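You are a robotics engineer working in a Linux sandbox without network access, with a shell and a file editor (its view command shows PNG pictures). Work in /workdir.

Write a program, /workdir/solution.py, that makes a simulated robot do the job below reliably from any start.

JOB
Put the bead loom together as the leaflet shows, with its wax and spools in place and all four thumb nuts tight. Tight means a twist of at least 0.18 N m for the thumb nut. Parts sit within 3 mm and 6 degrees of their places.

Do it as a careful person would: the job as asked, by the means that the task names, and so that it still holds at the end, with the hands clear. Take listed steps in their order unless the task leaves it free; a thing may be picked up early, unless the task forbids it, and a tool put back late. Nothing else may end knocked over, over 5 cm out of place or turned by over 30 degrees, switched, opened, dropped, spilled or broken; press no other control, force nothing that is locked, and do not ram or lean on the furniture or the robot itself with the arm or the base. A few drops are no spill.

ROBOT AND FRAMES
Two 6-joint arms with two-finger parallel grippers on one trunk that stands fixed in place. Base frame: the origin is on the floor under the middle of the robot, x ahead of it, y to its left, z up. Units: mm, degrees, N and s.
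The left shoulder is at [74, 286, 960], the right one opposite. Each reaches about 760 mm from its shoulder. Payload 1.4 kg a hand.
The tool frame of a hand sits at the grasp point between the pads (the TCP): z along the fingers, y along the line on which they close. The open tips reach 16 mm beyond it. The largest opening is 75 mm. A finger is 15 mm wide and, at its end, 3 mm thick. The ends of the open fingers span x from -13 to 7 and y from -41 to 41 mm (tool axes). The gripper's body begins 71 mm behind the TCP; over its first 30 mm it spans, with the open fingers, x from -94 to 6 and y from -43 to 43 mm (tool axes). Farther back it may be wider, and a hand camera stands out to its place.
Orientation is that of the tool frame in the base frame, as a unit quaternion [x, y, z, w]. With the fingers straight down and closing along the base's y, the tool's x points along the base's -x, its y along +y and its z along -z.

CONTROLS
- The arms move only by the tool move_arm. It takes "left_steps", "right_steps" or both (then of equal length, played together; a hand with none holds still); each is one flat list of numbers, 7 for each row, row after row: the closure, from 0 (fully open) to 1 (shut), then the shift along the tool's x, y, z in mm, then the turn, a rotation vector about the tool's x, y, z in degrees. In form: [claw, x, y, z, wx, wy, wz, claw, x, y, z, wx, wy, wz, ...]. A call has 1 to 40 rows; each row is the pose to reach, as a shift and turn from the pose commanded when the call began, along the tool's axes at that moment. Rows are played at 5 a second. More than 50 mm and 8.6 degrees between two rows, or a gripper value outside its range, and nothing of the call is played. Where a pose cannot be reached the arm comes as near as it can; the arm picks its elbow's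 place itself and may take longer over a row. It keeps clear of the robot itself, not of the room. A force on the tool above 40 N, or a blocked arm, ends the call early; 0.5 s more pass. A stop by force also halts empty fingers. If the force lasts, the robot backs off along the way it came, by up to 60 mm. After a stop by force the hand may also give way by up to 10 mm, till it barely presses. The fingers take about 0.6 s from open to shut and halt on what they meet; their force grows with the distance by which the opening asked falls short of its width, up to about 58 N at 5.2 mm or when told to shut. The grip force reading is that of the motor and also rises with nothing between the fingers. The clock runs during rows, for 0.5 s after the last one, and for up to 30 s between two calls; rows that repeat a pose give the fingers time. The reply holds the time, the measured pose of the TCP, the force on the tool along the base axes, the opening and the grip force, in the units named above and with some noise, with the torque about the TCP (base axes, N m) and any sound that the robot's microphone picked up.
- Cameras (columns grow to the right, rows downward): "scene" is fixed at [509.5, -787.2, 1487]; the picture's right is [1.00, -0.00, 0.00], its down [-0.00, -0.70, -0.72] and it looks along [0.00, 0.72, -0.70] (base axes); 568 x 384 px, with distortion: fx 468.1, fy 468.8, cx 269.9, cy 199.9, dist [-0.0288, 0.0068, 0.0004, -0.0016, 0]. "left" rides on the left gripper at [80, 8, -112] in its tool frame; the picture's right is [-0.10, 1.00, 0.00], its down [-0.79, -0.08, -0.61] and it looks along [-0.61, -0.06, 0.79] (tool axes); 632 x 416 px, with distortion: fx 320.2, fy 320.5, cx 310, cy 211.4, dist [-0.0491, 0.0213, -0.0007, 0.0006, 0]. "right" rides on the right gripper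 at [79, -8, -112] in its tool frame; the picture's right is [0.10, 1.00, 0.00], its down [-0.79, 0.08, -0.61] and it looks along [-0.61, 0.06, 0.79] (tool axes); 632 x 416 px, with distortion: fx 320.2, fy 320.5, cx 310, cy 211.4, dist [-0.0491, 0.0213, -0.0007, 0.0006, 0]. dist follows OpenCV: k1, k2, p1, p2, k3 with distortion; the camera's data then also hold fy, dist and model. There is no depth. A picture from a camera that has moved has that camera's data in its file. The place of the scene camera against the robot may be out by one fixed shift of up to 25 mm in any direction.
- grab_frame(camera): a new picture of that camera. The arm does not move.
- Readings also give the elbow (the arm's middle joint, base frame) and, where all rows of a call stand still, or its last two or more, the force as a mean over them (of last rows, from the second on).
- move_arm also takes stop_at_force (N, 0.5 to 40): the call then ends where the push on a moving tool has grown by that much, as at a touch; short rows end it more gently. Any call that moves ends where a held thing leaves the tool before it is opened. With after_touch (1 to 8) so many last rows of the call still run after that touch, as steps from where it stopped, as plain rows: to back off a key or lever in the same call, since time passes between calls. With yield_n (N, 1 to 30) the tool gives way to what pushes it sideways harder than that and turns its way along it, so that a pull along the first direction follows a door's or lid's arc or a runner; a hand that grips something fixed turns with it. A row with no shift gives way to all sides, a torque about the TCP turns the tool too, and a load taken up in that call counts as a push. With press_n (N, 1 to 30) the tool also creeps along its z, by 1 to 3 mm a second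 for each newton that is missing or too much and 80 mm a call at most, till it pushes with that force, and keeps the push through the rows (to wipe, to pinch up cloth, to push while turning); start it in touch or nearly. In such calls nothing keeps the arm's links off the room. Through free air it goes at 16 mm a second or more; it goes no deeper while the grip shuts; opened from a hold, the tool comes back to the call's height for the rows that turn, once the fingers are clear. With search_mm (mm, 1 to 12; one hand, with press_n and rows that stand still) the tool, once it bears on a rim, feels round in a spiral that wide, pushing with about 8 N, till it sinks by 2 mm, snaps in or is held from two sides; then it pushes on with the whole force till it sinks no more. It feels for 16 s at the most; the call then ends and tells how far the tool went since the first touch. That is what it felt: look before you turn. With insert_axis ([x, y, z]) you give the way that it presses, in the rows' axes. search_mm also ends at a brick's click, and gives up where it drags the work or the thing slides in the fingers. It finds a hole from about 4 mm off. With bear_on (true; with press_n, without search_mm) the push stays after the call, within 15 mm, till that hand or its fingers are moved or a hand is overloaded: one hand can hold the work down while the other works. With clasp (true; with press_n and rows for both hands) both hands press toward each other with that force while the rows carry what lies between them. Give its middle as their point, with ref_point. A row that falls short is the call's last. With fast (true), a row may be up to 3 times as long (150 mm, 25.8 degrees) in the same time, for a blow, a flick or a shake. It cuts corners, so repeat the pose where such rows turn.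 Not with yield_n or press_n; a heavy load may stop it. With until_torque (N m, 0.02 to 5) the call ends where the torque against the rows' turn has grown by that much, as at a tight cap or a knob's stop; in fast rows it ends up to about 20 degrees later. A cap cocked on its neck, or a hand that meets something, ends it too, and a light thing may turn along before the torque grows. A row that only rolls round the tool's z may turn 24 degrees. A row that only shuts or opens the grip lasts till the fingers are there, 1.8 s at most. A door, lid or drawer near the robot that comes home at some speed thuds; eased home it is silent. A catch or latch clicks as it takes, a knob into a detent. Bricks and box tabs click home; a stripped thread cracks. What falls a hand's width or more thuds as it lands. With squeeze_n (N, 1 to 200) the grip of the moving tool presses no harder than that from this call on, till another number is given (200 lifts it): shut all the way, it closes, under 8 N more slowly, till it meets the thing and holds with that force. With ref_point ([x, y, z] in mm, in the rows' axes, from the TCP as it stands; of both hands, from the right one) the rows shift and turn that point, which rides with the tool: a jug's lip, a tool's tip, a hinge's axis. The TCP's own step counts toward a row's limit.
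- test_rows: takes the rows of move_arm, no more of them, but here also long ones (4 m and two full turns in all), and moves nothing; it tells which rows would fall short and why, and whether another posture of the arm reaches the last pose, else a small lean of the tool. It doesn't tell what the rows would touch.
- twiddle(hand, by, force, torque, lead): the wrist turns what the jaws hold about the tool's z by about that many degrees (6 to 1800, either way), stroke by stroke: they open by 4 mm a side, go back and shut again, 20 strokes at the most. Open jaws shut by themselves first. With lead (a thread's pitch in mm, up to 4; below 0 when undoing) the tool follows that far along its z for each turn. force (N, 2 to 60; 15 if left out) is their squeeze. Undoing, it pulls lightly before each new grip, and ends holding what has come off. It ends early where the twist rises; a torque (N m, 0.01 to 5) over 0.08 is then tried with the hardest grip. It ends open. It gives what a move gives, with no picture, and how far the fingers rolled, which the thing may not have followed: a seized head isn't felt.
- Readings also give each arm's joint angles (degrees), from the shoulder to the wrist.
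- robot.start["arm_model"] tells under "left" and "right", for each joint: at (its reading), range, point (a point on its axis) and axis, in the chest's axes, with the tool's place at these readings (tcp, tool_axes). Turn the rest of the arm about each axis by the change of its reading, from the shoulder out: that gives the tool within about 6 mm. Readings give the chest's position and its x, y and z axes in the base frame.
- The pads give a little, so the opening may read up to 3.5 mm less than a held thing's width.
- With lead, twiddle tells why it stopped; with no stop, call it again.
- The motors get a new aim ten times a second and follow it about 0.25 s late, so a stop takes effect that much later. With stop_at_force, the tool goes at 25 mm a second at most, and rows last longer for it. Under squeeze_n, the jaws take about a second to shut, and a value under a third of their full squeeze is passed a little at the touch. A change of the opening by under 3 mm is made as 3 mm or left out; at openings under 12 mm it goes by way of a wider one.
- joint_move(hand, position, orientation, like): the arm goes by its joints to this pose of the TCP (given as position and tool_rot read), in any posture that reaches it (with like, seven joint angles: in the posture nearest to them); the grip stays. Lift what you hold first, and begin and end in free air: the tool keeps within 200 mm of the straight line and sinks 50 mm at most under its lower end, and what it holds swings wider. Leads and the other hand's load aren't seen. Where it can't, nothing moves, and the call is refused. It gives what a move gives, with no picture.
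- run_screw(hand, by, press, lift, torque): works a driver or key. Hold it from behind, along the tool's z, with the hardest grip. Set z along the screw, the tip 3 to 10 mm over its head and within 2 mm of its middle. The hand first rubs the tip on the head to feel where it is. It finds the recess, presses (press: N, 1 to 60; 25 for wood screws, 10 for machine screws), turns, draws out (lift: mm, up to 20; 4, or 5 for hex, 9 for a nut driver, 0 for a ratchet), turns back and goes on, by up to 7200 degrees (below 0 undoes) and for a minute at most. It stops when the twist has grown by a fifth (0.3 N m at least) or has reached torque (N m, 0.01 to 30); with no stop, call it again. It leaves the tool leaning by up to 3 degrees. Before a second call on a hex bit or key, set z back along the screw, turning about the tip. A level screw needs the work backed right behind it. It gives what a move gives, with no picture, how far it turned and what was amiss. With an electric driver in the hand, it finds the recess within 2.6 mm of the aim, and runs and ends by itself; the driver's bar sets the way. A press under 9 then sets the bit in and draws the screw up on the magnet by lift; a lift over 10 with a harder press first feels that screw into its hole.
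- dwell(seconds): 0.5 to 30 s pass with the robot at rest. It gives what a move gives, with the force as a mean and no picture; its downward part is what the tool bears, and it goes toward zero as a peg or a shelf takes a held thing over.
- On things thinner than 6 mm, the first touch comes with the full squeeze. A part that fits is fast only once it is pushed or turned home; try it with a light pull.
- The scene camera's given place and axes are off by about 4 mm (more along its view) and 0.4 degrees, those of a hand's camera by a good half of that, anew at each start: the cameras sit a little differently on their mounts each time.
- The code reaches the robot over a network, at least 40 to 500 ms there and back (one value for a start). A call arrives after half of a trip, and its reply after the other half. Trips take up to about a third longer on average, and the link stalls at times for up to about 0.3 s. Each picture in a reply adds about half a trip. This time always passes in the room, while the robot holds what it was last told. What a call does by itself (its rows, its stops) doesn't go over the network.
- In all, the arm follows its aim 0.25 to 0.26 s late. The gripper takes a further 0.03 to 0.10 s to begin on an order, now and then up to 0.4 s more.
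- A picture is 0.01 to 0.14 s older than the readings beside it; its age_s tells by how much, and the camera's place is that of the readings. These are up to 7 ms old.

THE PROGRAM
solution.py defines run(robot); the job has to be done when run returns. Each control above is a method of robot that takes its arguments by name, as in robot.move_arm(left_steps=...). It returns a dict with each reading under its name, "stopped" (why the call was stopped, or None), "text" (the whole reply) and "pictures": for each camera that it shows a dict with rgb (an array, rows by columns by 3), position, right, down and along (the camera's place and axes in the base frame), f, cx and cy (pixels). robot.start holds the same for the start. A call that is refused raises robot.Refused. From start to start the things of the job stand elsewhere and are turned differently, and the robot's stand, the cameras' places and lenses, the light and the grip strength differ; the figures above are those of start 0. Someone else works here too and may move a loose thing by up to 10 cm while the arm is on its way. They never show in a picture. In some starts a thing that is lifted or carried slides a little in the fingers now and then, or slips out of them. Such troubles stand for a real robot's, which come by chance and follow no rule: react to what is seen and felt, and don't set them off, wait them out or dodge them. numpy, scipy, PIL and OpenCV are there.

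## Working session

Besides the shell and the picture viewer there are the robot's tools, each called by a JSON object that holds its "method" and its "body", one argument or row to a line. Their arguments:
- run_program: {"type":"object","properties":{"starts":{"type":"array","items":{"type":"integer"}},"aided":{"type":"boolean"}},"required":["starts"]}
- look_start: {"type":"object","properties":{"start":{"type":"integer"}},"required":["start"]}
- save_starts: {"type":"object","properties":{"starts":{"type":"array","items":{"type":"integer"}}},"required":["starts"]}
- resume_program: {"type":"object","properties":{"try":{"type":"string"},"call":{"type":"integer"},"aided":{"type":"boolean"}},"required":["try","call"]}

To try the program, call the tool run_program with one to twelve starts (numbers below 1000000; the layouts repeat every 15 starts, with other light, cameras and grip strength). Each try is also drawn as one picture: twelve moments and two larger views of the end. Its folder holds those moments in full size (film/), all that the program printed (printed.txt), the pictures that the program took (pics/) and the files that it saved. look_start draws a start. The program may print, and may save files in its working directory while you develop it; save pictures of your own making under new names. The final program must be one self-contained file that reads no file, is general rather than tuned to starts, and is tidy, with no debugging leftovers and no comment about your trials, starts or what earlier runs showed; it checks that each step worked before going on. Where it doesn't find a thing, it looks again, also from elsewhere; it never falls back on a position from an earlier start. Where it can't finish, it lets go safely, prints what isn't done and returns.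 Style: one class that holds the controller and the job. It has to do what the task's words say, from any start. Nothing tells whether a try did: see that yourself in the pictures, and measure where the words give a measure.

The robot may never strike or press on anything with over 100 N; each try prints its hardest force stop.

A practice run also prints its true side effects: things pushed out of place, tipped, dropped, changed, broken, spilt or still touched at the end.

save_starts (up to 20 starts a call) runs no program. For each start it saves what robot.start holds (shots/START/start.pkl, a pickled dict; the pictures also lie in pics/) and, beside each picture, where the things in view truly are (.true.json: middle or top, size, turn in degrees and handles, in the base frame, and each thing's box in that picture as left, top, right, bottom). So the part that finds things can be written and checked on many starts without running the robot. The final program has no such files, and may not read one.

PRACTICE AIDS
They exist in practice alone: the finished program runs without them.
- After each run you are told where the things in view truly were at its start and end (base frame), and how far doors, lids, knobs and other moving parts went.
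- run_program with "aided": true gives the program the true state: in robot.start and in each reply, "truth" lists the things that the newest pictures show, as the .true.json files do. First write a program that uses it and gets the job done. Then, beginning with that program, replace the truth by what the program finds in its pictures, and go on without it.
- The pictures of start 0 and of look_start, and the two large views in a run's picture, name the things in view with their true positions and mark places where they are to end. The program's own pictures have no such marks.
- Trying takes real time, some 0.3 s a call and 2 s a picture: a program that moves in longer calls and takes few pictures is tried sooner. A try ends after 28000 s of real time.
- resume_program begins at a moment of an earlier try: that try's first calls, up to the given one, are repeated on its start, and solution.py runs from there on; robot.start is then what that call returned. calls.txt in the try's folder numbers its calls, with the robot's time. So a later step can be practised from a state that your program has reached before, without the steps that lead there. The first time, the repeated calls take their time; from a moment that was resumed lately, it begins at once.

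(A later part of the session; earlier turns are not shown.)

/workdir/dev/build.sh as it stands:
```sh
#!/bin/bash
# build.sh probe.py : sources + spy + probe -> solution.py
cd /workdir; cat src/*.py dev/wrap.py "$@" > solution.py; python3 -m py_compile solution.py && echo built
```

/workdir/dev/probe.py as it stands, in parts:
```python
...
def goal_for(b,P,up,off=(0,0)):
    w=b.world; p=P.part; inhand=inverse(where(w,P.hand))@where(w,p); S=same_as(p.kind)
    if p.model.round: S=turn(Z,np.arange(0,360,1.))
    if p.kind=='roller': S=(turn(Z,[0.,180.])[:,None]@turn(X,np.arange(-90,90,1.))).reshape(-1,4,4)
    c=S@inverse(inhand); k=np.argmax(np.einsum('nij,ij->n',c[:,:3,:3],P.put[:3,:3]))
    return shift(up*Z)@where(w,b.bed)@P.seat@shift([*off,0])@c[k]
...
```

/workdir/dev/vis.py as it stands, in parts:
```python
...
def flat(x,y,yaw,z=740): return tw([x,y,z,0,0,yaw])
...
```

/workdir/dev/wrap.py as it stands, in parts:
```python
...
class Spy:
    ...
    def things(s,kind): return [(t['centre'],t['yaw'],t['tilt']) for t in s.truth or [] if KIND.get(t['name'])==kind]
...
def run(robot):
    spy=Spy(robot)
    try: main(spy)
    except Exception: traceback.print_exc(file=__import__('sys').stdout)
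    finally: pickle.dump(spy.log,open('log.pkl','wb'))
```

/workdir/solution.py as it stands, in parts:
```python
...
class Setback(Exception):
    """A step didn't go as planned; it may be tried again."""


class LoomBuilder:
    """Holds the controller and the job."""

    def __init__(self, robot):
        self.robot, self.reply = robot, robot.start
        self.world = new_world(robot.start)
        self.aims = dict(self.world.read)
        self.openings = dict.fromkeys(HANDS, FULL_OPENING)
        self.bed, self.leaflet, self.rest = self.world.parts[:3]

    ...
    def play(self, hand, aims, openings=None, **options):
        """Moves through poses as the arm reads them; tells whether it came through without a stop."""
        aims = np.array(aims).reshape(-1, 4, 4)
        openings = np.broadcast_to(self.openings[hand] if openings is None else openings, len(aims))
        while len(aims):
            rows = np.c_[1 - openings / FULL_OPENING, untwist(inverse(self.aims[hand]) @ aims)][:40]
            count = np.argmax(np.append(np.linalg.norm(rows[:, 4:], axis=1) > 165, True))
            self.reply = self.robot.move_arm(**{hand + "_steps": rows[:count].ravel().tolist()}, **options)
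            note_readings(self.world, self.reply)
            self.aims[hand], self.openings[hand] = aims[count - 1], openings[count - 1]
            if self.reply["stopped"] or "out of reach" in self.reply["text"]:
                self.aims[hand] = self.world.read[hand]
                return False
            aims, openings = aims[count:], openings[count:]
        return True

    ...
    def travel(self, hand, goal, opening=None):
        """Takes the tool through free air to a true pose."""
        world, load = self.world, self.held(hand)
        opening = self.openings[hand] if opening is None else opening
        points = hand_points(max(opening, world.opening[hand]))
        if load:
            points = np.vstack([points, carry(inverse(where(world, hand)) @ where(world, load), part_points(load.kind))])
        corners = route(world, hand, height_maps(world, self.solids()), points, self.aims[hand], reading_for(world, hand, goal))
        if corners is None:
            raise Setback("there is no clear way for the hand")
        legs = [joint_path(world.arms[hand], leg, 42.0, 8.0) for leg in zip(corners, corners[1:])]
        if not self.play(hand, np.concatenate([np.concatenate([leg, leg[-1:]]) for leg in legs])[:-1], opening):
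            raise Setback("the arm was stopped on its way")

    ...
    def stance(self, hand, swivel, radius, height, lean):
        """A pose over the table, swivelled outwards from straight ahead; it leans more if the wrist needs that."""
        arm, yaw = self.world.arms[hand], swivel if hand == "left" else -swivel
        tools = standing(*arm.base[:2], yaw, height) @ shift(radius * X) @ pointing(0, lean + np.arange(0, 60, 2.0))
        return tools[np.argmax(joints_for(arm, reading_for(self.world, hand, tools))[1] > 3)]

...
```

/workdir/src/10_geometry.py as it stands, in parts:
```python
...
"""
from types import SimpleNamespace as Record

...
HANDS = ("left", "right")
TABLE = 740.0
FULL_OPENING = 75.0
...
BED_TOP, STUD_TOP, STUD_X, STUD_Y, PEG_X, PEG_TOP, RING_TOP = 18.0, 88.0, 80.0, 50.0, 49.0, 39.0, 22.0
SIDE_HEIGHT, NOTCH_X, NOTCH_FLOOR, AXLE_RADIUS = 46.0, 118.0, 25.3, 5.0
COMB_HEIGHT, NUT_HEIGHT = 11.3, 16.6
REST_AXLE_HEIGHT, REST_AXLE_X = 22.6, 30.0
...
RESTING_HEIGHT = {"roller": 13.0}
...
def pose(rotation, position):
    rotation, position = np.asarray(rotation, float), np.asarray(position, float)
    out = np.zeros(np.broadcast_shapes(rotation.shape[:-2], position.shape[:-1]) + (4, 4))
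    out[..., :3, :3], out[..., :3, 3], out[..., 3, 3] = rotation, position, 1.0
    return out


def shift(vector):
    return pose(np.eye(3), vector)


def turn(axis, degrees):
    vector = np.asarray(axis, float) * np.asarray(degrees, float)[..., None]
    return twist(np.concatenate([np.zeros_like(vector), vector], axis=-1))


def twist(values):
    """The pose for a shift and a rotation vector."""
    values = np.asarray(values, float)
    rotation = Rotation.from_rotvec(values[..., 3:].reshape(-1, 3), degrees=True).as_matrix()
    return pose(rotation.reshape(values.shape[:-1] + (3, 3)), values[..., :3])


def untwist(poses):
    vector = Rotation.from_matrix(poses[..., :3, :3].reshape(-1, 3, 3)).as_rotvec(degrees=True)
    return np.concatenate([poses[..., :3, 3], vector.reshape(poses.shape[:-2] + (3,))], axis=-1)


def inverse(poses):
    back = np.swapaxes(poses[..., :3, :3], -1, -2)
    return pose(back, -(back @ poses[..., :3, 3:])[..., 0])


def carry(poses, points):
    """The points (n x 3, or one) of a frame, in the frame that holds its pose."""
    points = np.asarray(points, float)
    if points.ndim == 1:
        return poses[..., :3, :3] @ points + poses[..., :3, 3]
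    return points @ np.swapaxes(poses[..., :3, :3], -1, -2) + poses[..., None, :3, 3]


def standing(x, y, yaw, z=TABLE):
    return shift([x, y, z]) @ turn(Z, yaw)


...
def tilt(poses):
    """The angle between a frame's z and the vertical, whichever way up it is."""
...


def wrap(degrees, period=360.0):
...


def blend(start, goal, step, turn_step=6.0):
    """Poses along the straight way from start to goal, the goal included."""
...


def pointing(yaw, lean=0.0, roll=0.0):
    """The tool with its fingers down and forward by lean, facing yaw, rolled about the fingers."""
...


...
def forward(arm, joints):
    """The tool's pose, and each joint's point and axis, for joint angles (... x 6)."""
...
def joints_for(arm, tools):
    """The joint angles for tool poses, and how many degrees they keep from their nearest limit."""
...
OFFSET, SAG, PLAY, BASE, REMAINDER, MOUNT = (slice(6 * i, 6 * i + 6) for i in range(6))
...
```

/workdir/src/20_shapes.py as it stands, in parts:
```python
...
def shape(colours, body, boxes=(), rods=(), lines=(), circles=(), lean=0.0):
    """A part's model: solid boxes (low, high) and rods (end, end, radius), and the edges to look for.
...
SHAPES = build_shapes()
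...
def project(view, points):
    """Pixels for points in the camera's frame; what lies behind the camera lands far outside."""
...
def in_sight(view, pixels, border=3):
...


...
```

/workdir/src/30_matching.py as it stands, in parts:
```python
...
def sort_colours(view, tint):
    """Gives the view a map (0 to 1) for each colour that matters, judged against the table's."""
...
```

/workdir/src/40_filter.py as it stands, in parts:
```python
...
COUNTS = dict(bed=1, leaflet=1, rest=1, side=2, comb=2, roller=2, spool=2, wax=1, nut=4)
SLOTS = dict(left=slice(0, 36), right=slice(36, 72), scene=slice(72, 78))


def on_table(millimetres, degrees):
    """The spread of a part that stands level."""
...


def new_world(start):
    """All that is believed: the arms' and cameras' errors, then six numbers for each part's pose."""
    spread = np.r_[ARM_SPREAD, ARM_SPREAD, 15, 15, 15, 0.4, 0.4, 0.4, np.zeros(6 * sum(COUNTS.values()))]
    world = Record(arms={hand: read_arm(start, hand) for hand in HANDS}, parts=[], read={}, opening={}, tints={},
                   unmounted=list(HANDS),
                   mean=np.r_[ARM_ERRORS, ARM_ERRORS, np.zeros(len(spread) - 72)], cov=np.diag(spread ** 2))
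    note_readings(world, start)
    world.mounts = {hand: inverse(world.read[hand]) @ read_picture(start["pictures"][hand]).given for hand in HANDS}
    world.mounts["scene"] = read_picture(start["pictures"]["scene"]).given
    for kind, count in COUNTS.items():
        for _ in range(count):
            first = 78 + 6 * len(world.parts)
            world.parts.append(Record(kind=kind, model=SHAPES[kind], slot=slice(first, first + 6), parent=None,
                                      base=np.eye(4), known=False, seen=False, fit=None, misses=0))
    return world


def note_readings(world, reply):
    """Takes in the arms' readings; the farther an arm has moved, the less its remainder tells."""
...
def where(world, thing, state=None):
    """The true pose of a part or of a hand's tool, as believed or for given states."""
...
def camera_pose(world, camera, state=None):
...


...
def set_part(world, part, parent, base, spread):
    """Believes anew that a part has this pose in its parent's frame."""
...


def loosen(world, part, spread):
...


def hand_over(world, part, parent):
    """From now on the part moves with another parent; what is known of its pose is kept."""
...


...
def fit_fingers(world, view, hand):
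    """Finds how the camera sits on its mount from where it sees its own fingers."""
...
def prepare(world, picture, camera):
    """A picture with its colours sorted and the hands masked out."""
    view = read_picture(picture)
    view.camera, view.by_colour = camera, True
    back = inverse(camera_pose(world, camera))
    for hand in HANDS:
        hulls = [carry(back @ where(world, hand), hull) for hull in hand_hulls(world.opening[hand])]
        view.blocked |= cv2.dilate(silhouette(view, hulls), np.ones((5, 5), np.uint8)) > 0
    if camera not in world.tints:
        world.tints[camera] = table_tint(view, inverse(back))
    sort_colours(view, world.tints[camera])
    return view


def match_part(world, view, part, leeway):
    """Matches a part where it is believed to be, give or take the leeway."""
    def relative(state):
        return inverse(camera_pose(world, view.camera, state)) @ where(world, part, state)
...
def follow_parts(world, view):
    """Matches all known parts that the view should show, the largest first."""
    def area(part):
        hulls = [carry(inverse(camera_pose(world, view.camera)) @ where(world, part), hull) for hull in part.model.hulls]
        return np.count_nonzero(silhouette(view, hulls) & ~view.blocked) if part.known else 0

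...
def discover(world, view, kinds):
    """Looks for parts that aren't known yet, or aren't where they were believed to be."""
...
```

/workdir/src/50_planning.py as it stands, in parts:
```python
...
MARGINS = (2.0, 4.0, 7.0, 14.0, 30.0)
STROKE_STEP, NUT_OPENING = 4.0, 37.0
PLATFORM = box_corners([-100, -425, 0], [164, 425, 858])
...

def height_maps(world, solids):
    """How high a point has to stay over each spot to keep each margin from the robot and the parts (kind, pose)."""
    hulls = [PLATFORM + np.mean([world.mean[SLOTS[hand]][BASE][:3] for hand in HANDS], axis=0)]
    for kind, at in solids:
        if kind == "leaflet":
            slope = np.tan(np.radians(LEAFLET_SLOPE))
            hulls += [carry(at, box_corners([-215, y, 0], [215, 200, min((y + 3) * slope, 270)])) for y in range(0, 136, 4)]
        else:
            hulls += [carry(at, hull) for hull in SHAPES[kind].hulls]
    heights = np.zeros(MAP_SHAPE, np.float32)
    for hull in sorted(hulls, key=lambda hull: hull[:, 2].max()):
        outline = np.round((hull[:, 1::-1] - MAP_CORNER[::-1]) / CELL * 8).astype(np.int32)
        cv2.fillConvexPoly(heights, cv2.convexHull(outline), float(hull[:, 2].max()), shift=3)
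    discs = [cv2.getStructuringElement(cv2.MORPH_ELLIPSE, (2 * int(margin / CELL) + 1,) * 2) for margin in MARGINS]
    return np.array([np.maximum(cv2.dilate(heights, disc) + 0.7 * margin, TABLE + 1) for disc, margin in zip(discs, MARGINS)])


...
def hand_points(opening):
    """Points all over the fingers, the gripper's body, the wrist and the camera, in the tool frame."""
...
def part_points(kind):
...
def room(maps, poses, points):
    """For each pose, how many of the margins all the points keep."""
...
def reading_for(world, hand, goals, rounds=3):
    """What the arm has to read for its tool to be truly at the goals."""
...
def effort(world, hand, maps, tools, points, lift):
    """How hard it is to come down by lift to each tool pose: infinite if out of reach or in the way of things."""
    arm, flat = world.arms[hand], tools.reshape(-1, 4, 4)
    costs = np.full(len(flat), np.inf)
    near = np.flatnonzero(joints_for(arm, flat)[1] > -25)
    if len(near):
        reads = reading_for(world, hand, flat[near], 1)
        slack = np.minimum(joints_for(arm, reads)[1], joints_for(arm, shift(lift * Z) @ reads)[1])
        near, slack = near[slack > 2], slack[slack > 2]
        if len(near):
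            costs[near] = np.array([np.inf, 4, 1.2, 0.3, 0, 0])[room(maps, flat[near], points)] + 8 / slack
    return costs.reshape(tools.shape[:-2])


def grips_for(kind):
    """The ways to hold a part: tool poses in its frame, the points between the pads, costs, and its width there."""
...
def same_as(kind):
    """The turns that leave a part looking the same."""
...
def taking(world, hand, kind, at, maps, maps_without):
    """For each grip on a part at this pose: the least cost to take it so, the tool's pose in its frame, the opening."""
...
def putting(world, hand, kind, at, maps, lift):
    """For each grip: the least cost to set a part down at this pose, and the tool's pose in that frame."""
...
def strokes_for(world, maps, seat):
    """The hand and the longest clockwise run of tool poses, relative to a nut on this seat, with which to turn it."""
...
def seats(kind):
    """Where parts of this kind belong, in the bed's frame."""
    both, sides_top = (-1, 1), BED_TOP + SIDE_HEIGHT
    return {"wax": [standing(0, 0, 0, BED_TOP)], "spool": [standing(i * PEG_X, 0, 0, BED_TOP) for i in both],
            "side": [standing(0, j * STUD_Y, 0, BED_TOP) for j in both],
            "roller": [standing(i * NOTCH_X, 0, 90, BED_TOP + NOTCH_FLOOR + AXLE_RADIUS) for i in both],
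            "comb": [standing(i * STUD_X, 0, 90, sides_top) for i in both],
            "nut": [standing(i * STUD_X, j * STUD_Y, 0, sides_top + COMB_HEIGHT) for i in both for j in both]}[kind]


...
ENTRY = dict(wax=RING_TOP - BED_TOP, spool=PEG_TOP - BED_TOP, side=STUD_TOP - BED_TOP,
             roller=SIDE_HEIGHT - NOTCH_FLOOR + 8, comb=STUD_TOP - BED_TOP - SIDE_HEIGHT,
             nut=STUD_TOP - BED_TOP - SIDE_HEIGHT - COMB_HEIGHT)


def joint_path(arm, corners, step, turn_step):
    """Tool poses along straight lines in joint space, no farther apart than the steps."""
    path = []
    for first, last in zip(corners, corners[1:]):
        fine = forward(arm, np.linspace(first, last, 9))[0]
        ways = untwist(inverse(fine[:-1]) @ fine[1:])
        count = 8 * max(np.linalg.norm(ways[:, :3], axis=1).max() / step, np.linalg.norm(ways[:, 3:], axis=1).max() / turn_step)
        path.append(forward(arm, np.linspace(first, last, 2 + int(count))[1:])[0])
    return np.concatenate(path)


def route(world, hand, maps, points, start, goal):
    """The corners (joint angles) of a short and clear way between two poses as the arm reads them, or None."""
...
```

```bash
cd /workdir && python3 - <<'EOF'
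s=open('src/10_geometry.py').read()
s=s.replace("COMB_HEIGHT, NUT_HEIGHT = 11.3, 16.6","COMB_HEIGHT, NUT_HEIGHT, NUT_TRAVEL, NUT_PITCH = 11.3, 16.6, 6.0, 1.0")
s=s.replace("from types import SimpleNamespace as Record","from itertools import permutations\nfrom types import SimpleNamespace as Record")
open('src/10_geometry.py','w').write(s)

s=open('src/40_filter.py').read()
s=s.replace("""                   unmounted=list(HANDS),
""","""                   unmounted=list(HANDS), bare=np.zeros(GROUND.shape[:2], bool),
""")
s=s.replace("""scene=slice(72, 78))
""","""scene=slice(72, 78))
GROUND = np.array([[[x, y, TABLE] for y in range(-700, 701, 10)] for x in range(100, 801, 10)])
""")
s=s.replace("base=np.eye(4), known=False, seen=False, fit=None, misses=0))","base=np.eye(4), known=False, seen=False, fit=None, misses=0, tight=False))\n    world.bed, world.leaflet, world.rest = world.parts[:3]")
s=s.replace("""    sort_colours(view, world.tints[camera])
    return view
""","""    sort_colours(view, world.tints[camera])
    pixels = project(view, carry(back, GROUND.reshape(-1, 3)))
    seen = np.flatnonzero(in_sight(view, pixels))
    columns, rows = np.round(pixels[seen]).astype(int).T
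    world.bare.flat[seen] |= view.colours["table"][rows, columns] > 0.9
    return view
""")
open('src/40_filter.py','w').write(s)

s=open('src/50_planning.py').read()
s=s.replace('''def height_maps(world, solids):
    """How high a point has to stay over each spot to keep each margin from the robot and the parts (kind, pose)."""
    hulls = [PLATFORM + np.mean([world.mean[SLOTS[hand]][BASE][:3] for hand in HANDS], axis=0)]
    for kind, at in solids:
        if kind == "leaflet":''','''def height_maps(world, without=None):
    """How high a point has to stay over each spot to keep each margin from the robot and the parts that stand still."""
    hulls = [PLATFORM + np.mean([world.mean[SLOTS[hand]][BASE][:3] for hand in HANDS], axis=0)]
    for part in world.parts:
        if not part.known or part.parent in HANDS or part is without:
            continue
        at = where(world, part)
        if part.kind == "leaflet":''')
s=s.replace("for hull in SHAPES[kind].hulls]\n    heights","for hull in part.model.hulls]\n    heights")
s=s.replace("sides_top + COMB_HEIGHT) for i in both for j in both]}[kind]","sides_top + COMB_HEIGHT + NUT_TRAVEL) for i in both for j in both]}[kind]")
s=s.replace("nut=STUD_TOP - BED_TOP - SIDE_HEIGHT - COMB_HEIGHT)","nut=STUD_TOP - BED_TOP - SIDE_HEIGHT - COMB_HEIGHT - NUT_TRAVEL)")
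a=s.index('def joint_path')
s=s[:a]+'''def free_seats(world, kind):
    taken = [part.base[:2, 3] for part in world.parts if part.kind == kind and part.known and part.parent is world.bed]
    return [seat for seat in seats(kind) if all(np.linalg.norm(seat[:2, 3] - place) > 10 for place in taken)]


def free_spots(world, kind, maps, count):
    """Some poses for a part where the table has been seen bare and nothing stands near."""
    draws = np.random.default_rng(0)
    x, y, yaw = draws.uniform([230, -480, 0], [560, 480, 180], (1500, 3)).T
    spots = shift(np.c_[x, y, np.full(len(x), TABLE + RESTING_HEIGHT.get(kind, 0.0))]) @ turn(Z, yaw)
    index = np.round((carry(spots, SHAPES[kind].around[0])[..., :2] - GROUND[0, 0, :2]) / 10).astype(int)
    inner = cv2.erode(world.bare.astype(np.uint8), np.ones((5, 5), np.uint8), borderValue=0) > 0
    spots = spots[inner[np.maximum(index[..., 0], 0), index[..., 1]].all(axis=1)]
    return spots[np.argsort(-room(maps, shift(3 * Z) @ spots, part_points(kind)), kind="stable")[:count]] if len(spots) else spots


def cheapest_move(part, takes, puts, parent, place):
    """The best hand and grip, given the costs of both hands at both ends."""
    costs = np.array([takes[hand].costs + puts[hand].costs for hand in HANDS])
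    side, grip = np.unravel_index(np.argmin(costs), costs.shape)
    take, put, grips = takes[HANDS[side]], puts[HANDS[side]], grips_for(part.kind)
    return Record(cost=costs[side, grip], urgency=put.costs[grip], hand=HANDS[side], part=part, parent=parent, place=place,
                  take=take.tools[grip], opening=take.openings[grip], grip=grips.poses[grip], put=put.tools[grip],
                  width=grips.width, takes=takes, puts=puts)


def plan_move(world, kind):
    """The next move for a loose part of this kind: to a seat, or to a better spot if no grip serves at both ends."""
    maps, free, moves = height_maps(world), free_seats(world, kind), []
    puts = [{hand: putting(world, hand, kind, where(world, world.bed) @ seat, maps, ENTRY[kind] + 8) for hand in HANDS} for seat in free]
    for part in world.parts:
        if part.kind == kind and part.known and part.parent is not world.bed:
            without = height_maps(world, part)
            takes = {hand: taking(world, hand, kind, where(world, part), maps, without) for hand in HANDS}
            moves.append([cheapest_move(part, takes, put, world.bed, seat) for put, seat in zip(puts, free)])
    shares = [[row[seat] for row, seat in zip(moves, order)] for order in permutations(range(len(free)), len(moves))]
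    share = min(shares, key=lambda share: sum(min(move.cost, 3 * RELAY_COST) for move in share))
    move = min(share, key=lambda move: move.cost - 2 * min(move.urgency, RELAY_COST))
    if move.cost < RELAY_COST:
        return move
    options, without, grips = [move], height_maps(world, move.part), grips_for(kind)
    for spot in free_spots(world, kind, without, 40):
        downs = {hand: putting(world, hand, kind, spot, without, 25) for hand in HANDS}
        options.append(cheapest_move(move.part, move.takes, downs, None, spot))
        options[-1].cost += 4 + min((downs[hand].costs + grips.costs + move.puts[hand].costs).min() for hand in HANDS)
    return min(options, key=lambda option: option.cost)


def alike_tools(kind, in_hand):
    """The tool's poses in a place's frame that set a held part there."""
    alike = same_as(kind)
    if SHAPES[kind].round:
        alike = turn(Z, np.arange(0, 360, 2.0))
    elif kind == "roller":
        alike = (turn(Z, [0.0, 180.0])[:, None] @ turn(X, np.arange(-90, 90, 2.0))).reshape(-1, 4, 4)
    return alike @ inverse(in_hand)


def departure(kind, placed):
    """How far a part is from a place, given its pose in that place's frame: sideways, upwards and in degrees."""
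    axis = 2 if SHAPES[kind].round else 0
    angle = np.degrees(np.arccos(min(abs(placed[axis, axis]), 1.0)))
    return np.linalg.norm(placed[:2, 3]), placed[2, 3], angle if kind == "roller" else max(angle, tilt(placed))


'''+s[a:]
s=s.replace("STROKE_STEP, NUT_OPENING = 4.0, 37.0","RELAY_COST, STROKE_STEP, NUT_OPENING = 9.0, 4.0, 38.0")
open('src/50_planning.py','w').write(s)
EOF
cat > src/60_motion.py <<'EOF'


# ---------------------------------------------------------------------------------------- robot

STEPS = ("wax", "spool", "side", "roller", "comb", "nut")
SQUEEZE = dict(wax=18.0, spool=22.0, side=50.0, roller=35.0, comb=40.0, nut=30.0)
NUT_SQUEEZE, NUT_TORQUE = 48.0, 0.24
# A dying shake of the joints, which leaves each in the middle of its friction.
SHAKE = np.outer([1, -0.8, 0.6, -0.45, 0.3, -0.15, 0], [0.5, 0.5, -0.6, 1, 1, 1])
# How a part may slide between the pads from one look to the next.
SLIDE = np.array([1.0, 0.15, 1.0, 0.3, 1.5, 0.3])


class Setback(Exception):
    """A step didn't go as planned; it may be tried again."""


class LoomBuilder:
    """Holds the controller and the job."""

    def __init__(self, robot):
        self.robot, self.reply = robot, robot.start
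        self.world = new_world(robot.start)
        self.aims = dict(self.world.read)
        self.openings = dict.fromkeys(HANDS, FULL_OPENING)

    # ------------------------------------------------------------------------------------ moving

    def play(self, hand, aims, openings=None, **options):
        """Moves through poses as the arm reads them; tells whether it came through without a stop."""
        aims = np.array(aims).reshape(-1, 4, 4)
        openings = np.broadcast_to(self.openings[hand] if openings is None else openings, len(aims))
        while len(aims):
            rows = np.c_[1 - openings / FULL_OPENING, untwist(inverse(self.aims[hand]) @ aims)][:40]
            count = np.argmax(np.append(np.linalg.norm(rows[:, 4:], axis=1) > 165, True))
            self.reply = self.robot.move_arm(**{hand + "_steps": rows[:count].ravel().tolist()}, **options)
            note_readings(self.world, self.reply)
            self.aims[hand], self.openings[hand] = aims[count - 1], openings[count - 1]
            if self.reply["stopped"] or "out of reach" in self.reply["text"]:
                self.aims[hand] = self.world.read[hand]
                return False
            aims, openings = aims[count:], openings[count:]
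        return True

    def grip(self, hand, opening, **options):
        self.play(hand, [self.aims[hand]] * 2, opening, **options)

    def held(self, hand):
        return next((part for part in self.world.parts if part.known and part.parent == hand), None)

    def travel(self, hand, goal, opening=None):
        """Takes the tool through free air to a true pose."""
        world, load = self.world, self.held(hand)
        opening = self.openings[hand] if opening is None else opening
        points = hand_points(max(opening, world.opening[hand]))
        if load:
            points = np.vstack([points, carry(inverse(where(world, hand)) @ where(world, load), part_points(load.kind))])
        corners = route(world, hand, height_maps(world), points, self.aims[hand], reading_for(world, hand, goal))
        if corners is None:
            raise Setback("there is no clear way for the hand")
        legs = [joint_path(world.arms[hand], leg, 42.0, 8.0) for leg in zip(corners, corners[1:])]
        if not self.play(hand, np.concatenate([np.concatenate([leg, leg[-1:]]) for leg in legs])[:-1], opening):
            raise Setback("the arm was stopped on its way")

    def slide(self, hand, goal, step=12.0, shake=0.0):
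        """Takes the tool straight to a true pose, and shakes it there if asked."""
        arm, aims = self.world.arms[hand], blend(self.aims[hand], reading_for(self.world, hand, goal), step)
        if shake:
            aims = np.concatenate([aims, forward(arm, joints_for(arm, aims[-1])[0] + shake * SHAKE)[0]])
        if not self.play(hand, aims):
            raise Setback("the arm was stopped")

    def settle(self, hand, goal):
        """Brings the tool to rest at a true pose in free air; what it then lacks is made up for from here on."""
        for _ in range(3):
            self.slide(hand, goal, shake=1.0)
            miss = untwist(inverse(self.aims[hand]) @ self.world.read[hand])
            if np.linalg.norm(miss[:3]) < 2.0 and np.linalg.norm(miss[3:]) < 0.8:
                return
            self.aims[hand] = self.world.read[hand]

    def reach(self, hand, goal):
        """Takes the tool straight to a true pose among the parts, and closes up what friction held back."""
        self.slide(hand, goal, 8.0)
        for _ in range(2):
            miss = goal[:3, 3] - where(self.world, hand)[:3, 3]
            if np.linalg.norm(miss) > 1.3:
                self.play(hand, [shift(np.clip(miss, -6, 6)) @ self.aims[hand]] * 2)

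    def above(self, hand, goal, height):
        """The pose that far over the goal, or as far as the arm can."""
        raised = shift(np.linspace(height, 0, 12)[:, None] * Z) @ goal
        return raised[np.argmax(np.append(joints_for(self.world.arms[hand], reading_for(self.world, hand, raised))[1][:-1] > 1.5, True))]

    def stance(self, hand, swivel, radius, height, lean):
        """A pose over the table, swivelled outwards from straight ahead; it leans more if the wrist needs that."""
        arm, yaw = self.world.arms[hand], swivel if hand == "left" else -swivel
        tools = standing(*arm.base[:2], yaw, height) @ shift(radius * X) @ pointing(0, lean + np.arange(0, 60, 2.0))
        return tools[np.argmax(joints_for(arm, reading_for(self.world, hand, tools))[1] > 3)]

    def park(self, hand):
        goal = self.stance(hand, 45, 250, 1000, 0)
        if np.linalg.norm(goal[:3, 3] - where(self.world, hand)[:3, 3]) > 40:
            self.travel(hand, goal)

    def make_way_for(self, hand):
        self.park(HANDS[1 - HANDS.index(hand)])

    # ------------------------------------------------------------------------------------ seeing

    def look(self, camera, kinds=(), picture=None):
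        """Takes a picture, follows the known parts in it and looks for missed ones and those of the given kinds."""
        world = self.world
        view = prepare(world, picture or self.robot.grab_frame(camera=camera)["pictures"][camera], camera)
        if camera in world.unmounted and not self.held(camera) and fit_fingers(world, view, camera):
            world.unmounted.remove(camera)
        follow_parts(world, view)
        kinds = {*kinds, *(part.kind for part in world.parts if part.known and part.parent is None and part.fit and part.misses)}
        discover(world, view, [kind for kind in kinds if camera != "scene" or not SHAPES[kind].round])
        return view

    def glance(self, hand, swivel, radius, height, kinds):
        self.make_way_for(hand)
        self.travel(hand, self.stance(hand, swivel, radius, height, -4), 8.0)
        self.look(hand, kinds)

    def survey(self):
        """Finds the parts, first in the start's pictures and then from over the table."""
        world, kinds = self.world, [kind for kind in COUNTS if kind != "roller"]
        for camera in ("scene", *HANDS):
            self.look(camera, kinds, self.robot.start["pictures"][camera])
        for hand, swivels in (("left", (-45, -15, 20)), ("right", (35, 0, -40))):
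            for swivel in swivels:
                self.glance(hand, swivel, 290, 975, kinds)
        for kind in ("bed", "rest"):
            self.search(kind, lambda: getattr(world, kind).known)
        for roller, side in zip([part for part in world.parts if part.kind == "roller"], (-1, 1)):
            set_part(world, roller, world.rest, shift([0, side * REST_AXLE_X, REST_AXLE_HEIGHT]), [3, 0.7, 0.5, 0, 0.3, 0.5])

    def search(self, kind, found):
        """Looks for a kind of part from one place after another, nearest to where one was lost first."""
        world = self.world
        stances = [(hand, swivel, radius, height) for hand in HANDS for swivel in (-55, -25, 5, 35, 65)
                   for radius, height in ((215, 950), (380, 930))]
        lost = [where(world, part)[:3, 3] for part in world.parts if part.kind == kind and not part.known and part.misses]
        if lost:
            stances.sort(key=lambda s: np.linalg.norm(self.stance(s[0], s[1], s[2] + 90, TABLE, 0)[:3, 3] - lost[0]))
        for stance in stances:
            if found():
                return
            try:
                self.glance(*stance, [kind])
            except Setback:
                continue
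        if not found():
            raise Setback(f"a {kind} can't be found")

    def lose(self, part):
        """Gives up the belief in where a part is."""
        set_part(self.world, part, None, where(self.world, part), np.zeros(6))
        part.known, part.misses = False, 1

    def watch_load(self, move):
        """Makes sure that the part is still in the hand, and measures how it sits there."""
        if abs(self.world.opening[move.hand] - move.width) > 6:
            self.lose(move.part)
            raise Setback(f"the {move.part.kind} isn't in the hand")
        for doubt in (1, 5):
            loosen(self.world, move.part, doubt * SLIDE)
            self.look(move.hand)
            if move.part.seen and move.part.fit.support > 0.42:
                return

    # --------------------------------------------------------------------------- taking and placing

    def take(self, move):
        """Grips the part and lifts it clear."""
        world, hand, part = self.world, move.hand, move.part
        planned, clear = where(world, part) @ move.take, max(part.model.body[3], 14.0)
        self.make_way_for(hand)
        self.travel(hand, self.above(hand, planned, clear + 45), move.opening)
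        for height in (clear + 8, None):
            loosen(world, part, on_table(2.0, 0.1 if part.model.round else 1.5))
            self.look(hand, [part.kind] if part.parent is None else [])
            if not part.seen:
                self.lose(part)
                raise Setback(f"the {part.kind} isn't where it was")
            goal = where(world, part) @ move.take
            change = untwist(inverse(planned) @ goal)
            if np.linalg.norm(change[:3]) > 15 or np.linalg.norm(change[3:]) > 8:
                raise Setback(f"the {part.kind} stands elsewhere")
            if height:
                self.settle(hand, self.above(hand, goal, height))
        self.reach(hand, goal)
        miss = untwist(inverse(where(world, hand)) @ goal) * [1, 0, 1, 0, 1, 0]
        self.grip(hand, 0.0, squeeze_n=SQUEEZE[part.kind])
        askew = abs(move.take[0, 1]) if part.kind == "comb" else 0.0
        set_part(world, part, hand, twist(miss) @ inverse(move.grip), [1.0 + 10 * askew, 0.5, 1.0, 1.5, 1.0, 1.0])
        self.slide(hand, self.above(hand, where(world, hand), clear + 30), 10.0)
        self.watch_load(move)

    def tool_for(self, move, height=0.0):
        """The tool's pose that holds the part, as it now sits in the hand, this far over its place."""
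        world = self.world
        tools = alike_tools(move.part.kind, inverse(where(world, move.hand)) @ where(world, move.part))
        tool = tools[np.argmax(np.einsum("nij,ij->n", tools[:, :3, :3], move.put[:3, :3]))]
        return shift(height * Z) @ where(world, move.parent) @ move.place @ tool

    def departure(self, move):
        return departure(move.part.kind, inverse(where(self.world, move.parent) @ move.place) @ where(self.world, move.part))

    def bring(self, move):
        """Carries the part over its place and lowers it all the way."""
        world, hand = self.world, move.hand
        entry = ENTRY[move.part.kind] if move.parent else 0.0
        self.travel(hand, self.above(hand, self.tool_for(move), entry + 28))
        for _ in range(4):
            loosen(world, world.bed, on_table(1.0, 0.3))
            self.watch_load(move)
            for _ in range(3):
                self.settle(hand, self.above(hand, self.tool_for(move), entry + 8))
                self.watch_load(move)
                if self.departure(move)[0] < 1.3:
                    break
            if self.lower(move, entry):
                return
            self.slide(hand, self.above(hand, where(world, hand), entry + 20 - self.departure(move)[1]), 6.0)
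        raise Setback(f"the {move.part.kind} doesn't go into its place")

    def lower(self, move, entry):
        """Lets the part down gently, shaking it where it catches; tells whether it came home."""
        hand, levels = move.hand, [height for height in (entry - 8, entry / 2) if height > 3] + [-3.0]
        self.slide(hand, self.tool_for(move, entry + 2), 3.0)
        for height in levels:
            for shake, deeper in ((0.0, 0.0), (0.7, 1.0), (1.2, 3.0), (1.8, 5.0), (None, None)):
                if shake is None:
                    return False
                self.slide(hand, self.tool_for(move, height - deeper), 3.0, shake)
                if self.departure(move)[1] < max(height + 4.5, 1.5):
                    break
            loosen(self.world, self.world.bed, on_table(0.5, 0.2))
            self.watch_load(move)
        sideways, upwards, angle = self.departure(move)
        return move.parent is None or (sideways < 3 and upwards < 2.5 and angle < 5)

    def release(self, move):
        """Lets go, backs off and checks that the part sits where it should."""
        world, hand, part = self.world, move.hand, move.part
        self.grip(hand, move.width + 9)
        hand_over(world, part, move.parent)
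        loosen(world, part, np.ones(6))
        loosen(world, world.bed, on_table(1.0, 0.5))
        self.slide(hand, self.above(hand, where(world, hand), max(part.model.body[3], 14.0) + 25), 12.0)
        self.look(hand)
        if move.parent is None:
            return
        sideways, upwards, angle = self.departure(move)
        if not part.seen or sideways > 2.8 or upwards > 2.5 or angle > 5.5:
            hand_over(world, part, None)
            raise Setback(f"the {part.kind} doesn't sit in its place")
        set_part(world, part, world.bed, move.place, [0.8, 0.8, 0.4, 0.2, 0.2, 0.2])

    def set_aside(self, hand):
        """Puts what the hand holds on a free spot of the table."""
        world, part = self.world, self.held(hand)
        width, maps = grips_for(part.kind).width, height_maps(world)
        tools = alike_tools(part.kind, inverse(where(world, hand)) @ where(world, part))
        tools, spots = tools[::1 + len(tools) // 24], free_spots(world, part.kind, maps, 40)
        costs = effort(world, hand, maps, spots[:, None] @ tools, hand_points(width + 9), 25)
        if not np.isfinite(costs).any():
            raise Setback(f"there is no free spot for the {part.kind}")
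        spot, tool = np.unravel_index(np.argmin(costs), costs.shape)
        move = Record(hand=hand, part=part, parent=None, place=spots[spot], put=tools[tool], width=width)
        self.bring(move)
        self.release(move)

    def recover(self):
        """After a setback: raises the hands and empties them."""
        world = self.world
        for hand in HANDS:
            load = self.held(hand)
            if load and abs(world.opening[hand] - grips_for(load.kind).width) > 6:
                self.lose(load)
            if not self.held(hand) and self.openings[hand] == 0:
                self.grip(hand, min(world.opening[hand] + 12, FULL_OPENING))
            tool = where(world, hand)
            if tool[2, 3] < TABLE + 150:
                self.settle(hand, self.above(hand, tool, TABLE + 160 - tool[2, 3]))
            if self.held(hand):
                self.set_aside(hand)

    # ---------------------------------------------------------------------------------- thumb nuts

    def tighten(self, nut):
        """Runs a nut down its stud, stroke by stroke, till the twist stops the hand twice running."""
        world = self.world
        plan = strokes_for(world, height_maps(world, nut), where(world, nut))
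        hand, stops = plan.hand, 0
        if len(plan.tools) * STROKE_STEP < 40:
            raise Setback("a nut can't be reached for turning")
        self.make_way_for(hand)
        self.travel(hand, self.above(hand, where(world, nut) @ plan.tools[0], 30), NUT_OPENING)
        self.look(hand)
        self.settle(hand, self.above(hand, where(world, nut) @ plan.tools[0], 14))
        for _ in range(4 + int(1.5 * 360 * NUT_TRAVEL / NUT_PITCH / (len(plan.tools) * STROKE_STEP))):
            loosen(world, world.bed, on_table(0.7, 0.4))
            loosen(world, nut, [0, 0, 0.4, 0, 0, 0])
            self.look(hand)
            tools = where(world, nut) @ plan.tools
            self.reach(hand, tools[0])
            self.grip(hand, 0.0, squeeze_n=NUT_SQUEEZE)
            if abs(world.opening[hand] - grips_for("nut").width) > 4:
                raise Setback("the hand missed a nut")
            rows = reading_for(world, hand, shift(-2 * Z) @ tools[2::2] if stops else shift(-2 * Z) @ tools[3::3])
            free = self.play(hand, rows, until_torque=NUT_TORQUE, fast=not stops)
            done = 1 + np.argmax(np.einsum("nij,ij->n", tools[:, :3, :3], where(world, hand)[:3, :3]))
            self.grip(hand, NUT_OPENING)
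            stops = 0 if free else stops + 1
            height = where(world, nut)[2, 3] - (where(world, world.bed) @ seats("nut")[0])[2, 3] + NUT_TRAVEL
            nut.base = nut.base @ shift(-min(max(height, 0), done * STROKE_STEP / 360 * NUT_PITCH) * Z)
            if not free:
                self.settle(hand, tools[done - 1])
            if stops >= 2 and done * STROKE_STEP < 50 and height < 2:
                nut.tight = True
                break
            back = np.concatenate([tools[done - 1::-5], tools[:1]])
            self.play(hand, reading_for(world, hand, back), fast=True)
        self.slide(hand, self.above(hand, where(world, hand), 35))
        if not nut.tight:
            raise Setback("a nut doesn't come tight")

    # ------------------------------------------------------------------------------------ the job

    def advance(self, kind):
        """Does the next thing for this step of the leaflet; tells whether there was any."""
        world = self.world
        parts = [part for part in world.parts if part.kind == kind]
        slack = [part for part in parts if kind == "nut" and part.parent is world.bed and not part.tight]
        if slack:
            self.tighten(slack[0])
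        elif free_seats(world, kind):
            self.search(kind, lambda: any(part.known and part.parent is not world.bed for part in parts))
            move = plan_move(world, kind)
            if not np.isfinite(move.cost):
                raise Setback(f"a {kind} can't be reached")
            self.take(move)
            self.bring(move)
            self.release(move)
        else:
            return False
        return True

    def complete(self, kind):
        """Works at one step of the leaflet till it is done, or has gone wrong too often."""
        setbacks, troubled = 0, False
        while True:
            try:
                if troubled:
                    self.recover()
                troubled = False
                if not self.advance(kind):
                    return
            except (Setback, self.robot.Refused) as setback:
                setbacks, troubled = setbacks + 1, True
                print(f"Setback: {setback}.")
                if setbacks > 4 + 2 * COUNTS[kind]:
                    raise

    def undone(self):
        """What is still missing from the loom."""
        world = self.world
        missing = [f"{len(free_seats(world, kind))} x {kind} not in place" for kind in STEPS if free_seats(world, kind)]
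        slack = sum(part.kind == "nut" and not part.tight for part in world.parts)
        return missing + [f"{slack} x nut not tight"] * (slack > 0)

    def build(self):
        try:
            self.survey()
            for kind in STEPS:
                self.complete(kind)
        except (Setback, self.robot.Refused) as setback:
            print(f"Giving up: {setback}.")
        for action in (self.recover, lambda: self.park("left"), lambda: self.park("right")):
            try:
                action()
            except (Setback, self.robot.Refused) as setback:
                print(f"While withdrawing: {setback}.")
        print("Not done: " + "; ".join(self.undone()) + "." if self.undone() else "The loom is assembled.")


def run(robot):
    LoomBuilder(robot).build()
EOF
cat > dev/trace.py <<'EOF'


import functools, os
SHOW=dict(take=0,bring=0,release=0,lower=1,tighten=0,recover=0,set_aside=0,search=None,survey=0,glance=None)
def _sup(b): return ' '.join(f'{p.kind[:3]}{p.fit.support*100:.0f}{"" if p.seen else "!"}' for p in b.world.parts if p.fit and p.known)
def _truth(b,part):
    P=where(b.world,part)[:3,3]; T=b.robot.things(part.kind)
    return min(T,key=lambda t:np.linalg.norm(np.array(t[0][:2])-P[:2])) if T else None
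def _n(b): return len(b.robot.log)-1+getattr(b,'n0',0)
def _rel(b,m):
    T=inverse(where(b.world,m.parent)@m.place)@where(b.world,m.part); k=m.part.kind
    return f'{T[:3,3].round(1)} a{departure(k,T)[2]:.1f}'
class Traced(LoomBuilder):
    skip_turning=False; stop_after=None
    def say(s,*a): print(f'[{_n(s)} {s.robot.clock:.0f}s]',*a,flush=True)
    def checkpoint(s,name):
        pickle.dump({k:v for k,v in vars(s).items() if k not in('robot','reply')}|{'n0':_n(s)},open(f'ck_{_n(s)}.pkl','wb')); s.say('CHECKPOINT',name)
    def survey(s):
        if hasattr(s,'n0'): return
        super().survey(); s.say('SURVEY',[(p.kind,*where(s.world,p)[:2,3].round().astype(int).tolist()) for p in s.world.parts if p.known],'unknown',[p.kind for p in s.world.parts if not p.known])
    def advance(s,kind):
        if s.stop_after and STEPS.index(kind)>STEPS.index(s.stop_after): return False
        if free_seats(s.world,kind) or kind=='nut': s.checkpoint(kind)
        return super().advance(kind)
    def look(s,camera,kinds=(),picture=None):
        v=super().look(camera,kinds,picture)
        if not hasattr(s.robot,'beliefs'): s.robot.beliefs={}
        s.robot.beliefs[len(s.robot.log)-1]=(camera,camera_pose(s.world,camera),[(p.kind,where(s.world,p),p.seen,p.fit.support if p.fit else None) for p in s.world.parts if p.known])
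        return v
    def take(s,m):
        y=m.take[:3,1]
        s.say(f'TAKE {m.part.kind} {m.hand} cost {m.cost:.1f} lean {tilt(m.grip):.0f} grip {m.grip[:3,3].round()} askew {"" if m.part.model.round else np.degrees(np.arcsin(y[[0,2]])).round()} at {where(s.world,m.part)[:3,3].round()} -> {"seat" if m.parent else "SPOT"} {m.place[:2,3].round()} true',_truth(s,m.part))
        super().take(m); s.say('  taken, width',s.world.opening[m.hand],_truth(s,m.part))
    def reach(s,hand,goal):
        super().reach(hand,goal)
        if not getattr(s,'turning',0): s.say('  reached',_sup(s),'err',(where(s.world,hand)[:3,3]-goal[:3,3]).round(1))
    def watch_load(s,m):
        super().watch_load(m); p=m.part
        s.say('    load',f'{p.fit.support:.2f}/{p.fit.count}' if p.fit else None,'' if p.seen else 'UNSEEN','in hand',untwist(m.grip@p.base@twist(s.world.mean[p.slot])).round(1) if hasattr(m,'grip') else '','rel',_rel(s,m),'bed',f'{s.world.bed.fit.support:.2f}' if s.world.bed.fit else None,_truth(s,p))
    def slide(s,hand,goal,step=12.0,shake=0.0):
        super().slide(hand,goal,step,shake)
        m=getattr(s,'lowering',None)
        if m: s.say('      down shake',shake,_rel(s,m),'F',s.reply[hand+'_contact_force'],_truth(s,m.part))
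    def lower(s,m,e):
        s.lowering=m
        try: r=super().lower(m,e)
        finally: s.lowering=None
        if not r: s.say('  LOWER FAILED')
        return r
    def release(s,m):
        try: super().release(m)
        finally: s.say('  released',_sup(s),_truth(s,m.part),'bed',s.robot.things('bed'))
    def tighten(s,nut):
        if s.skip_turning: nut.tight=True; return
        s.say('TIGHTEN',_truth(s,nut)); s.turning=nut
        try: super().tighten(nut)
        finally: s.turning=0; s.say('  tightened',nut.tight,_truth(s,nut),'bed',s.robot.things('bed'))
    def play(s,hand,aims,openings=None,**o):
        r=super().play(hand,aims,openings,**o)
        if 'until_torque' in o and getattr(s,'turning',0): s.say(f'    stroke {hand} rows {len(aims)} free {r} T',s.reply[hand+'_wrist_torque'],'F',s.reply[hand+'_contact_force'],'w',s.world.opening[hand],'z %.1f'%where(s.world,s.turning)[2,3],_truth(s,s.turning),s.robot.things('bed'))
        return r
def start_traced(robot,checkpoint=None,**flags):
    if checkpoint:
        b=Traced.__new__(Traced); vars(b).update(pickle.load(open(checkpoint,'rb'))); b.robot=robot; b.reply=robot.start
        for p in b.world.parts: p.model=SHAPES[p.kind]
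    else: b=Traced(robot)
    vars(b).update(flags); return b
EOF
python3 - <<'EOF'
s=open('/workdir/dev/wrap.py').read()
s=s.replace("finally: pickle.dump(spy.log,open('log.pkl','wb'))","""finally:
        for name,k,r in spy.log[1:]:
            for p in (r.get('pictures') or {}).values(): p['rgb']=cv2.imencode('.png',np.asarray(p['rgb']))[1]
        pickle.dump((spy.log,vars(spy).get('beliefs')),open('log.pkl','wb'))
        print('real time %.0f cpu %.0f'%(time.time()-T0,time.process_time()))""")
s=s.replace("    spy=Spy(robot)\n","    spy=Spy(robot); spy.beliefs={}; T0=time.time()\n")
open('/workdir/dev/wrap.py','w').write(s)
EOF
cat > dev/full.py <<'EOF'
def main(robot): start_traced(robot).build()
EOF
cat > dev/noturn.py <<'EOF'
def main(robot): start_traced(robot,skip_turning=True).build()
EOF
dev/build.sh dev/trace.py dev/full.py; df -h /workdir | tail -1; du -sh runs
```

```text
built
/dev/vda        252G  2.0G   80G   3% /
290M	runs
```

{"method": "run_program", "body": {
  "starts": [5],
  "aided": true
}}

```text
start 5: the program ran to its end; ended at 616 s after 353 calls; force stops 9, the hardest at 43 N; side effects: wj loom side1 is still touched; picture: runs/012_start5/film.png
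truly, at the start (base frame, mm): loom bed middle [470.0, -133.0, 784.0], turned -102.0 degrees; thread wax middle [609.0, -461.0, 750.0], turned -80.0 degrees; warp spool middle [348.0, -485.0, 760.0], turned 162.0 degrees; loom side middle [617.0, -28.0, 763.0], turned -87.0 degrees; warp roller middle [469.0, 175.0, 763.0], turned -87.0 degrees; comb bar middle [401.0, -360.0, 749.0], turned 109.0 degrees; warp spool middle [534.0, -549.0, 760.0], turned 95.0 degrees; loom side middle [655.0, -377.0, 763.0], turned 16.0 degrees; warp roller middle [472.0, 115.0, 763.0], turned -87.0 degrees; comb bar middle [425.0, -574.0, 749.0], turned -85.0 degrees; thumb nut middle [299.0, -40.0, 748.0], turned 18.0 degrees; thumb nut middle [308.0, -311.0, 748.0], turned -92.0 degrees; thumb nut middle [328.0, -423.0, 748.0], turned 82.0 degrees; thumb nut middle [316.0, -134.0, 748.0], turned 73.0 degrees; roller rest middle [470.0, 146.0, 753.0], turned -87.0 degrees
truly, at the end (base frame, mm): loom bed middle [470.0, -133.0, 784.0], turned -102.0 degrees; thread wax middle [470.0, -133.0, 768.0], turned -52.0 degrees; warp spool middle [481.0, -85.0, 778.0], turned -161.0 degrees; loom side middle [617.0, -28.0, 763.0], turned -87.0 degrees; warp roller middle [469.0, 175.0, 763.0], turned -87.0 degrees; comb bar middle [401.0, -360.0, 749.0], turned 109.0 degrees; warp spool middle [460.0, -181.0, 778.0], turned 126.0 degrees; loom side middle [223.0, -467.0, 996.0], turned -45.0 degrees; warp roller middle [472.0, 115.0, 763.0], turned -87.0 degrees; comb bar middle [425.0, -574.0, 749.0], turned -85.0 degrees; thumb nut middle [299.0, -40.0, 748.0], turned 18.0 degrees; thumb nut middle [308.0, -311.0, 748.0], turned -92.0 degrees; thumb nut middle [316.0, -134.0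, 748.0], turned 73.0 degrees
    [333] move_arm None ['stops so far: 7, the hardest at 42 N']
[333 578s]       down shake 0.0 [ 3.  -4.5 11.5] a1.1 F [-7.7, 3.2, 35.7] ([509.0, -464.0, 812.0], 14.0, 22)
      [334] move_arm stopped in row 2 (right hand): the force on the tool passed its limit at 41 N (the readings are from after the stop); the commanded pose is now the measured one ['stops so far: 8, the hardest at 42 N', 'stopped in row 2 (right hand): the force on the tool passed its limit at 41 N (the readings are from after the stop); the commanded pose is now the measured one']
Setback: the arm was stopped.
Giving up: the arm was stopped.
      [335] move_arm None ['stops so far: 8, the hardest at 42 N']
      [336] move_arm None ['stops so far: 8, the hardest at 42 N']
      [337] move_arm None ['stops so far: 8, the hardest at 42 N']
[338 587s]     load 0.46/204  in hand  rel [ 0.5 -2.9 30.6] a0.4 bed None ([504.0, -463.0, 821.0], 13.0, 20)
      [339] move_arm None ['stops so far: 8, the hardest at 42 N']
      [340] move_arm None ['stops so far: 8, the hardest at 42 N']
      [341] move_arm None ['stops so far: 8, the hardest at 42 N']
[342 594s]     load 0.43/218  in hand  rel [ 5.6 -7.  21. ] a1.9 bed None ([508.0, -467.0, 812.0], 13.0, 21)
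      [343] move_arm None ['stops so far: 8, the hardest at 42 N']
      [344] move_arm None ['stops so far: 8, the hardest at 42 N']
      [345] move_arm None ['stops so far: 8, the hardest at 42 N']
[346 602s]     load 0.47/192  in hand  rel [ 4.6 -5.8 17.6] a1.5 bed None ([509.0, -465.0, 811.0], 14.0, 21)
      [347] move_arm None ['stops so far: 8, the hardest at 42 N']
      [348] move_arm None ['stops so far: 8, the hardest at 42 N']
      [349] move_arm None ['stops so far: 8, the hardest at 42 N']
[351 609s]     load 0.40/217  in hand  rel [ 5.9 -4.4 15.4] a1.0 bed None ([509.0, -465.0, 812.0], 14.0, 22)
      [352] move_arm stopped in row 5 (right hand): the force on the tool passed its limit at 43 N (the readings are from after the stop); the commanded pose is now the measured one ['stops so far: 9, the hardest at 43 N', 'stopped in row 5 (right hand): the force on the tool passed its limit at 43 N (the readings are from after the stop); the commanded pose is now the measured one']
While withdrawing: the arm was stopped.
      [353] move_arm None ['stops so far: 9, the hardest at 43 N']
Not done: 2 x side not in place; 2 x roller not in place; 2 x comb not in place; 4 x nut not in place; 4 x nut not tight.
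real time 692 cpu 40
```

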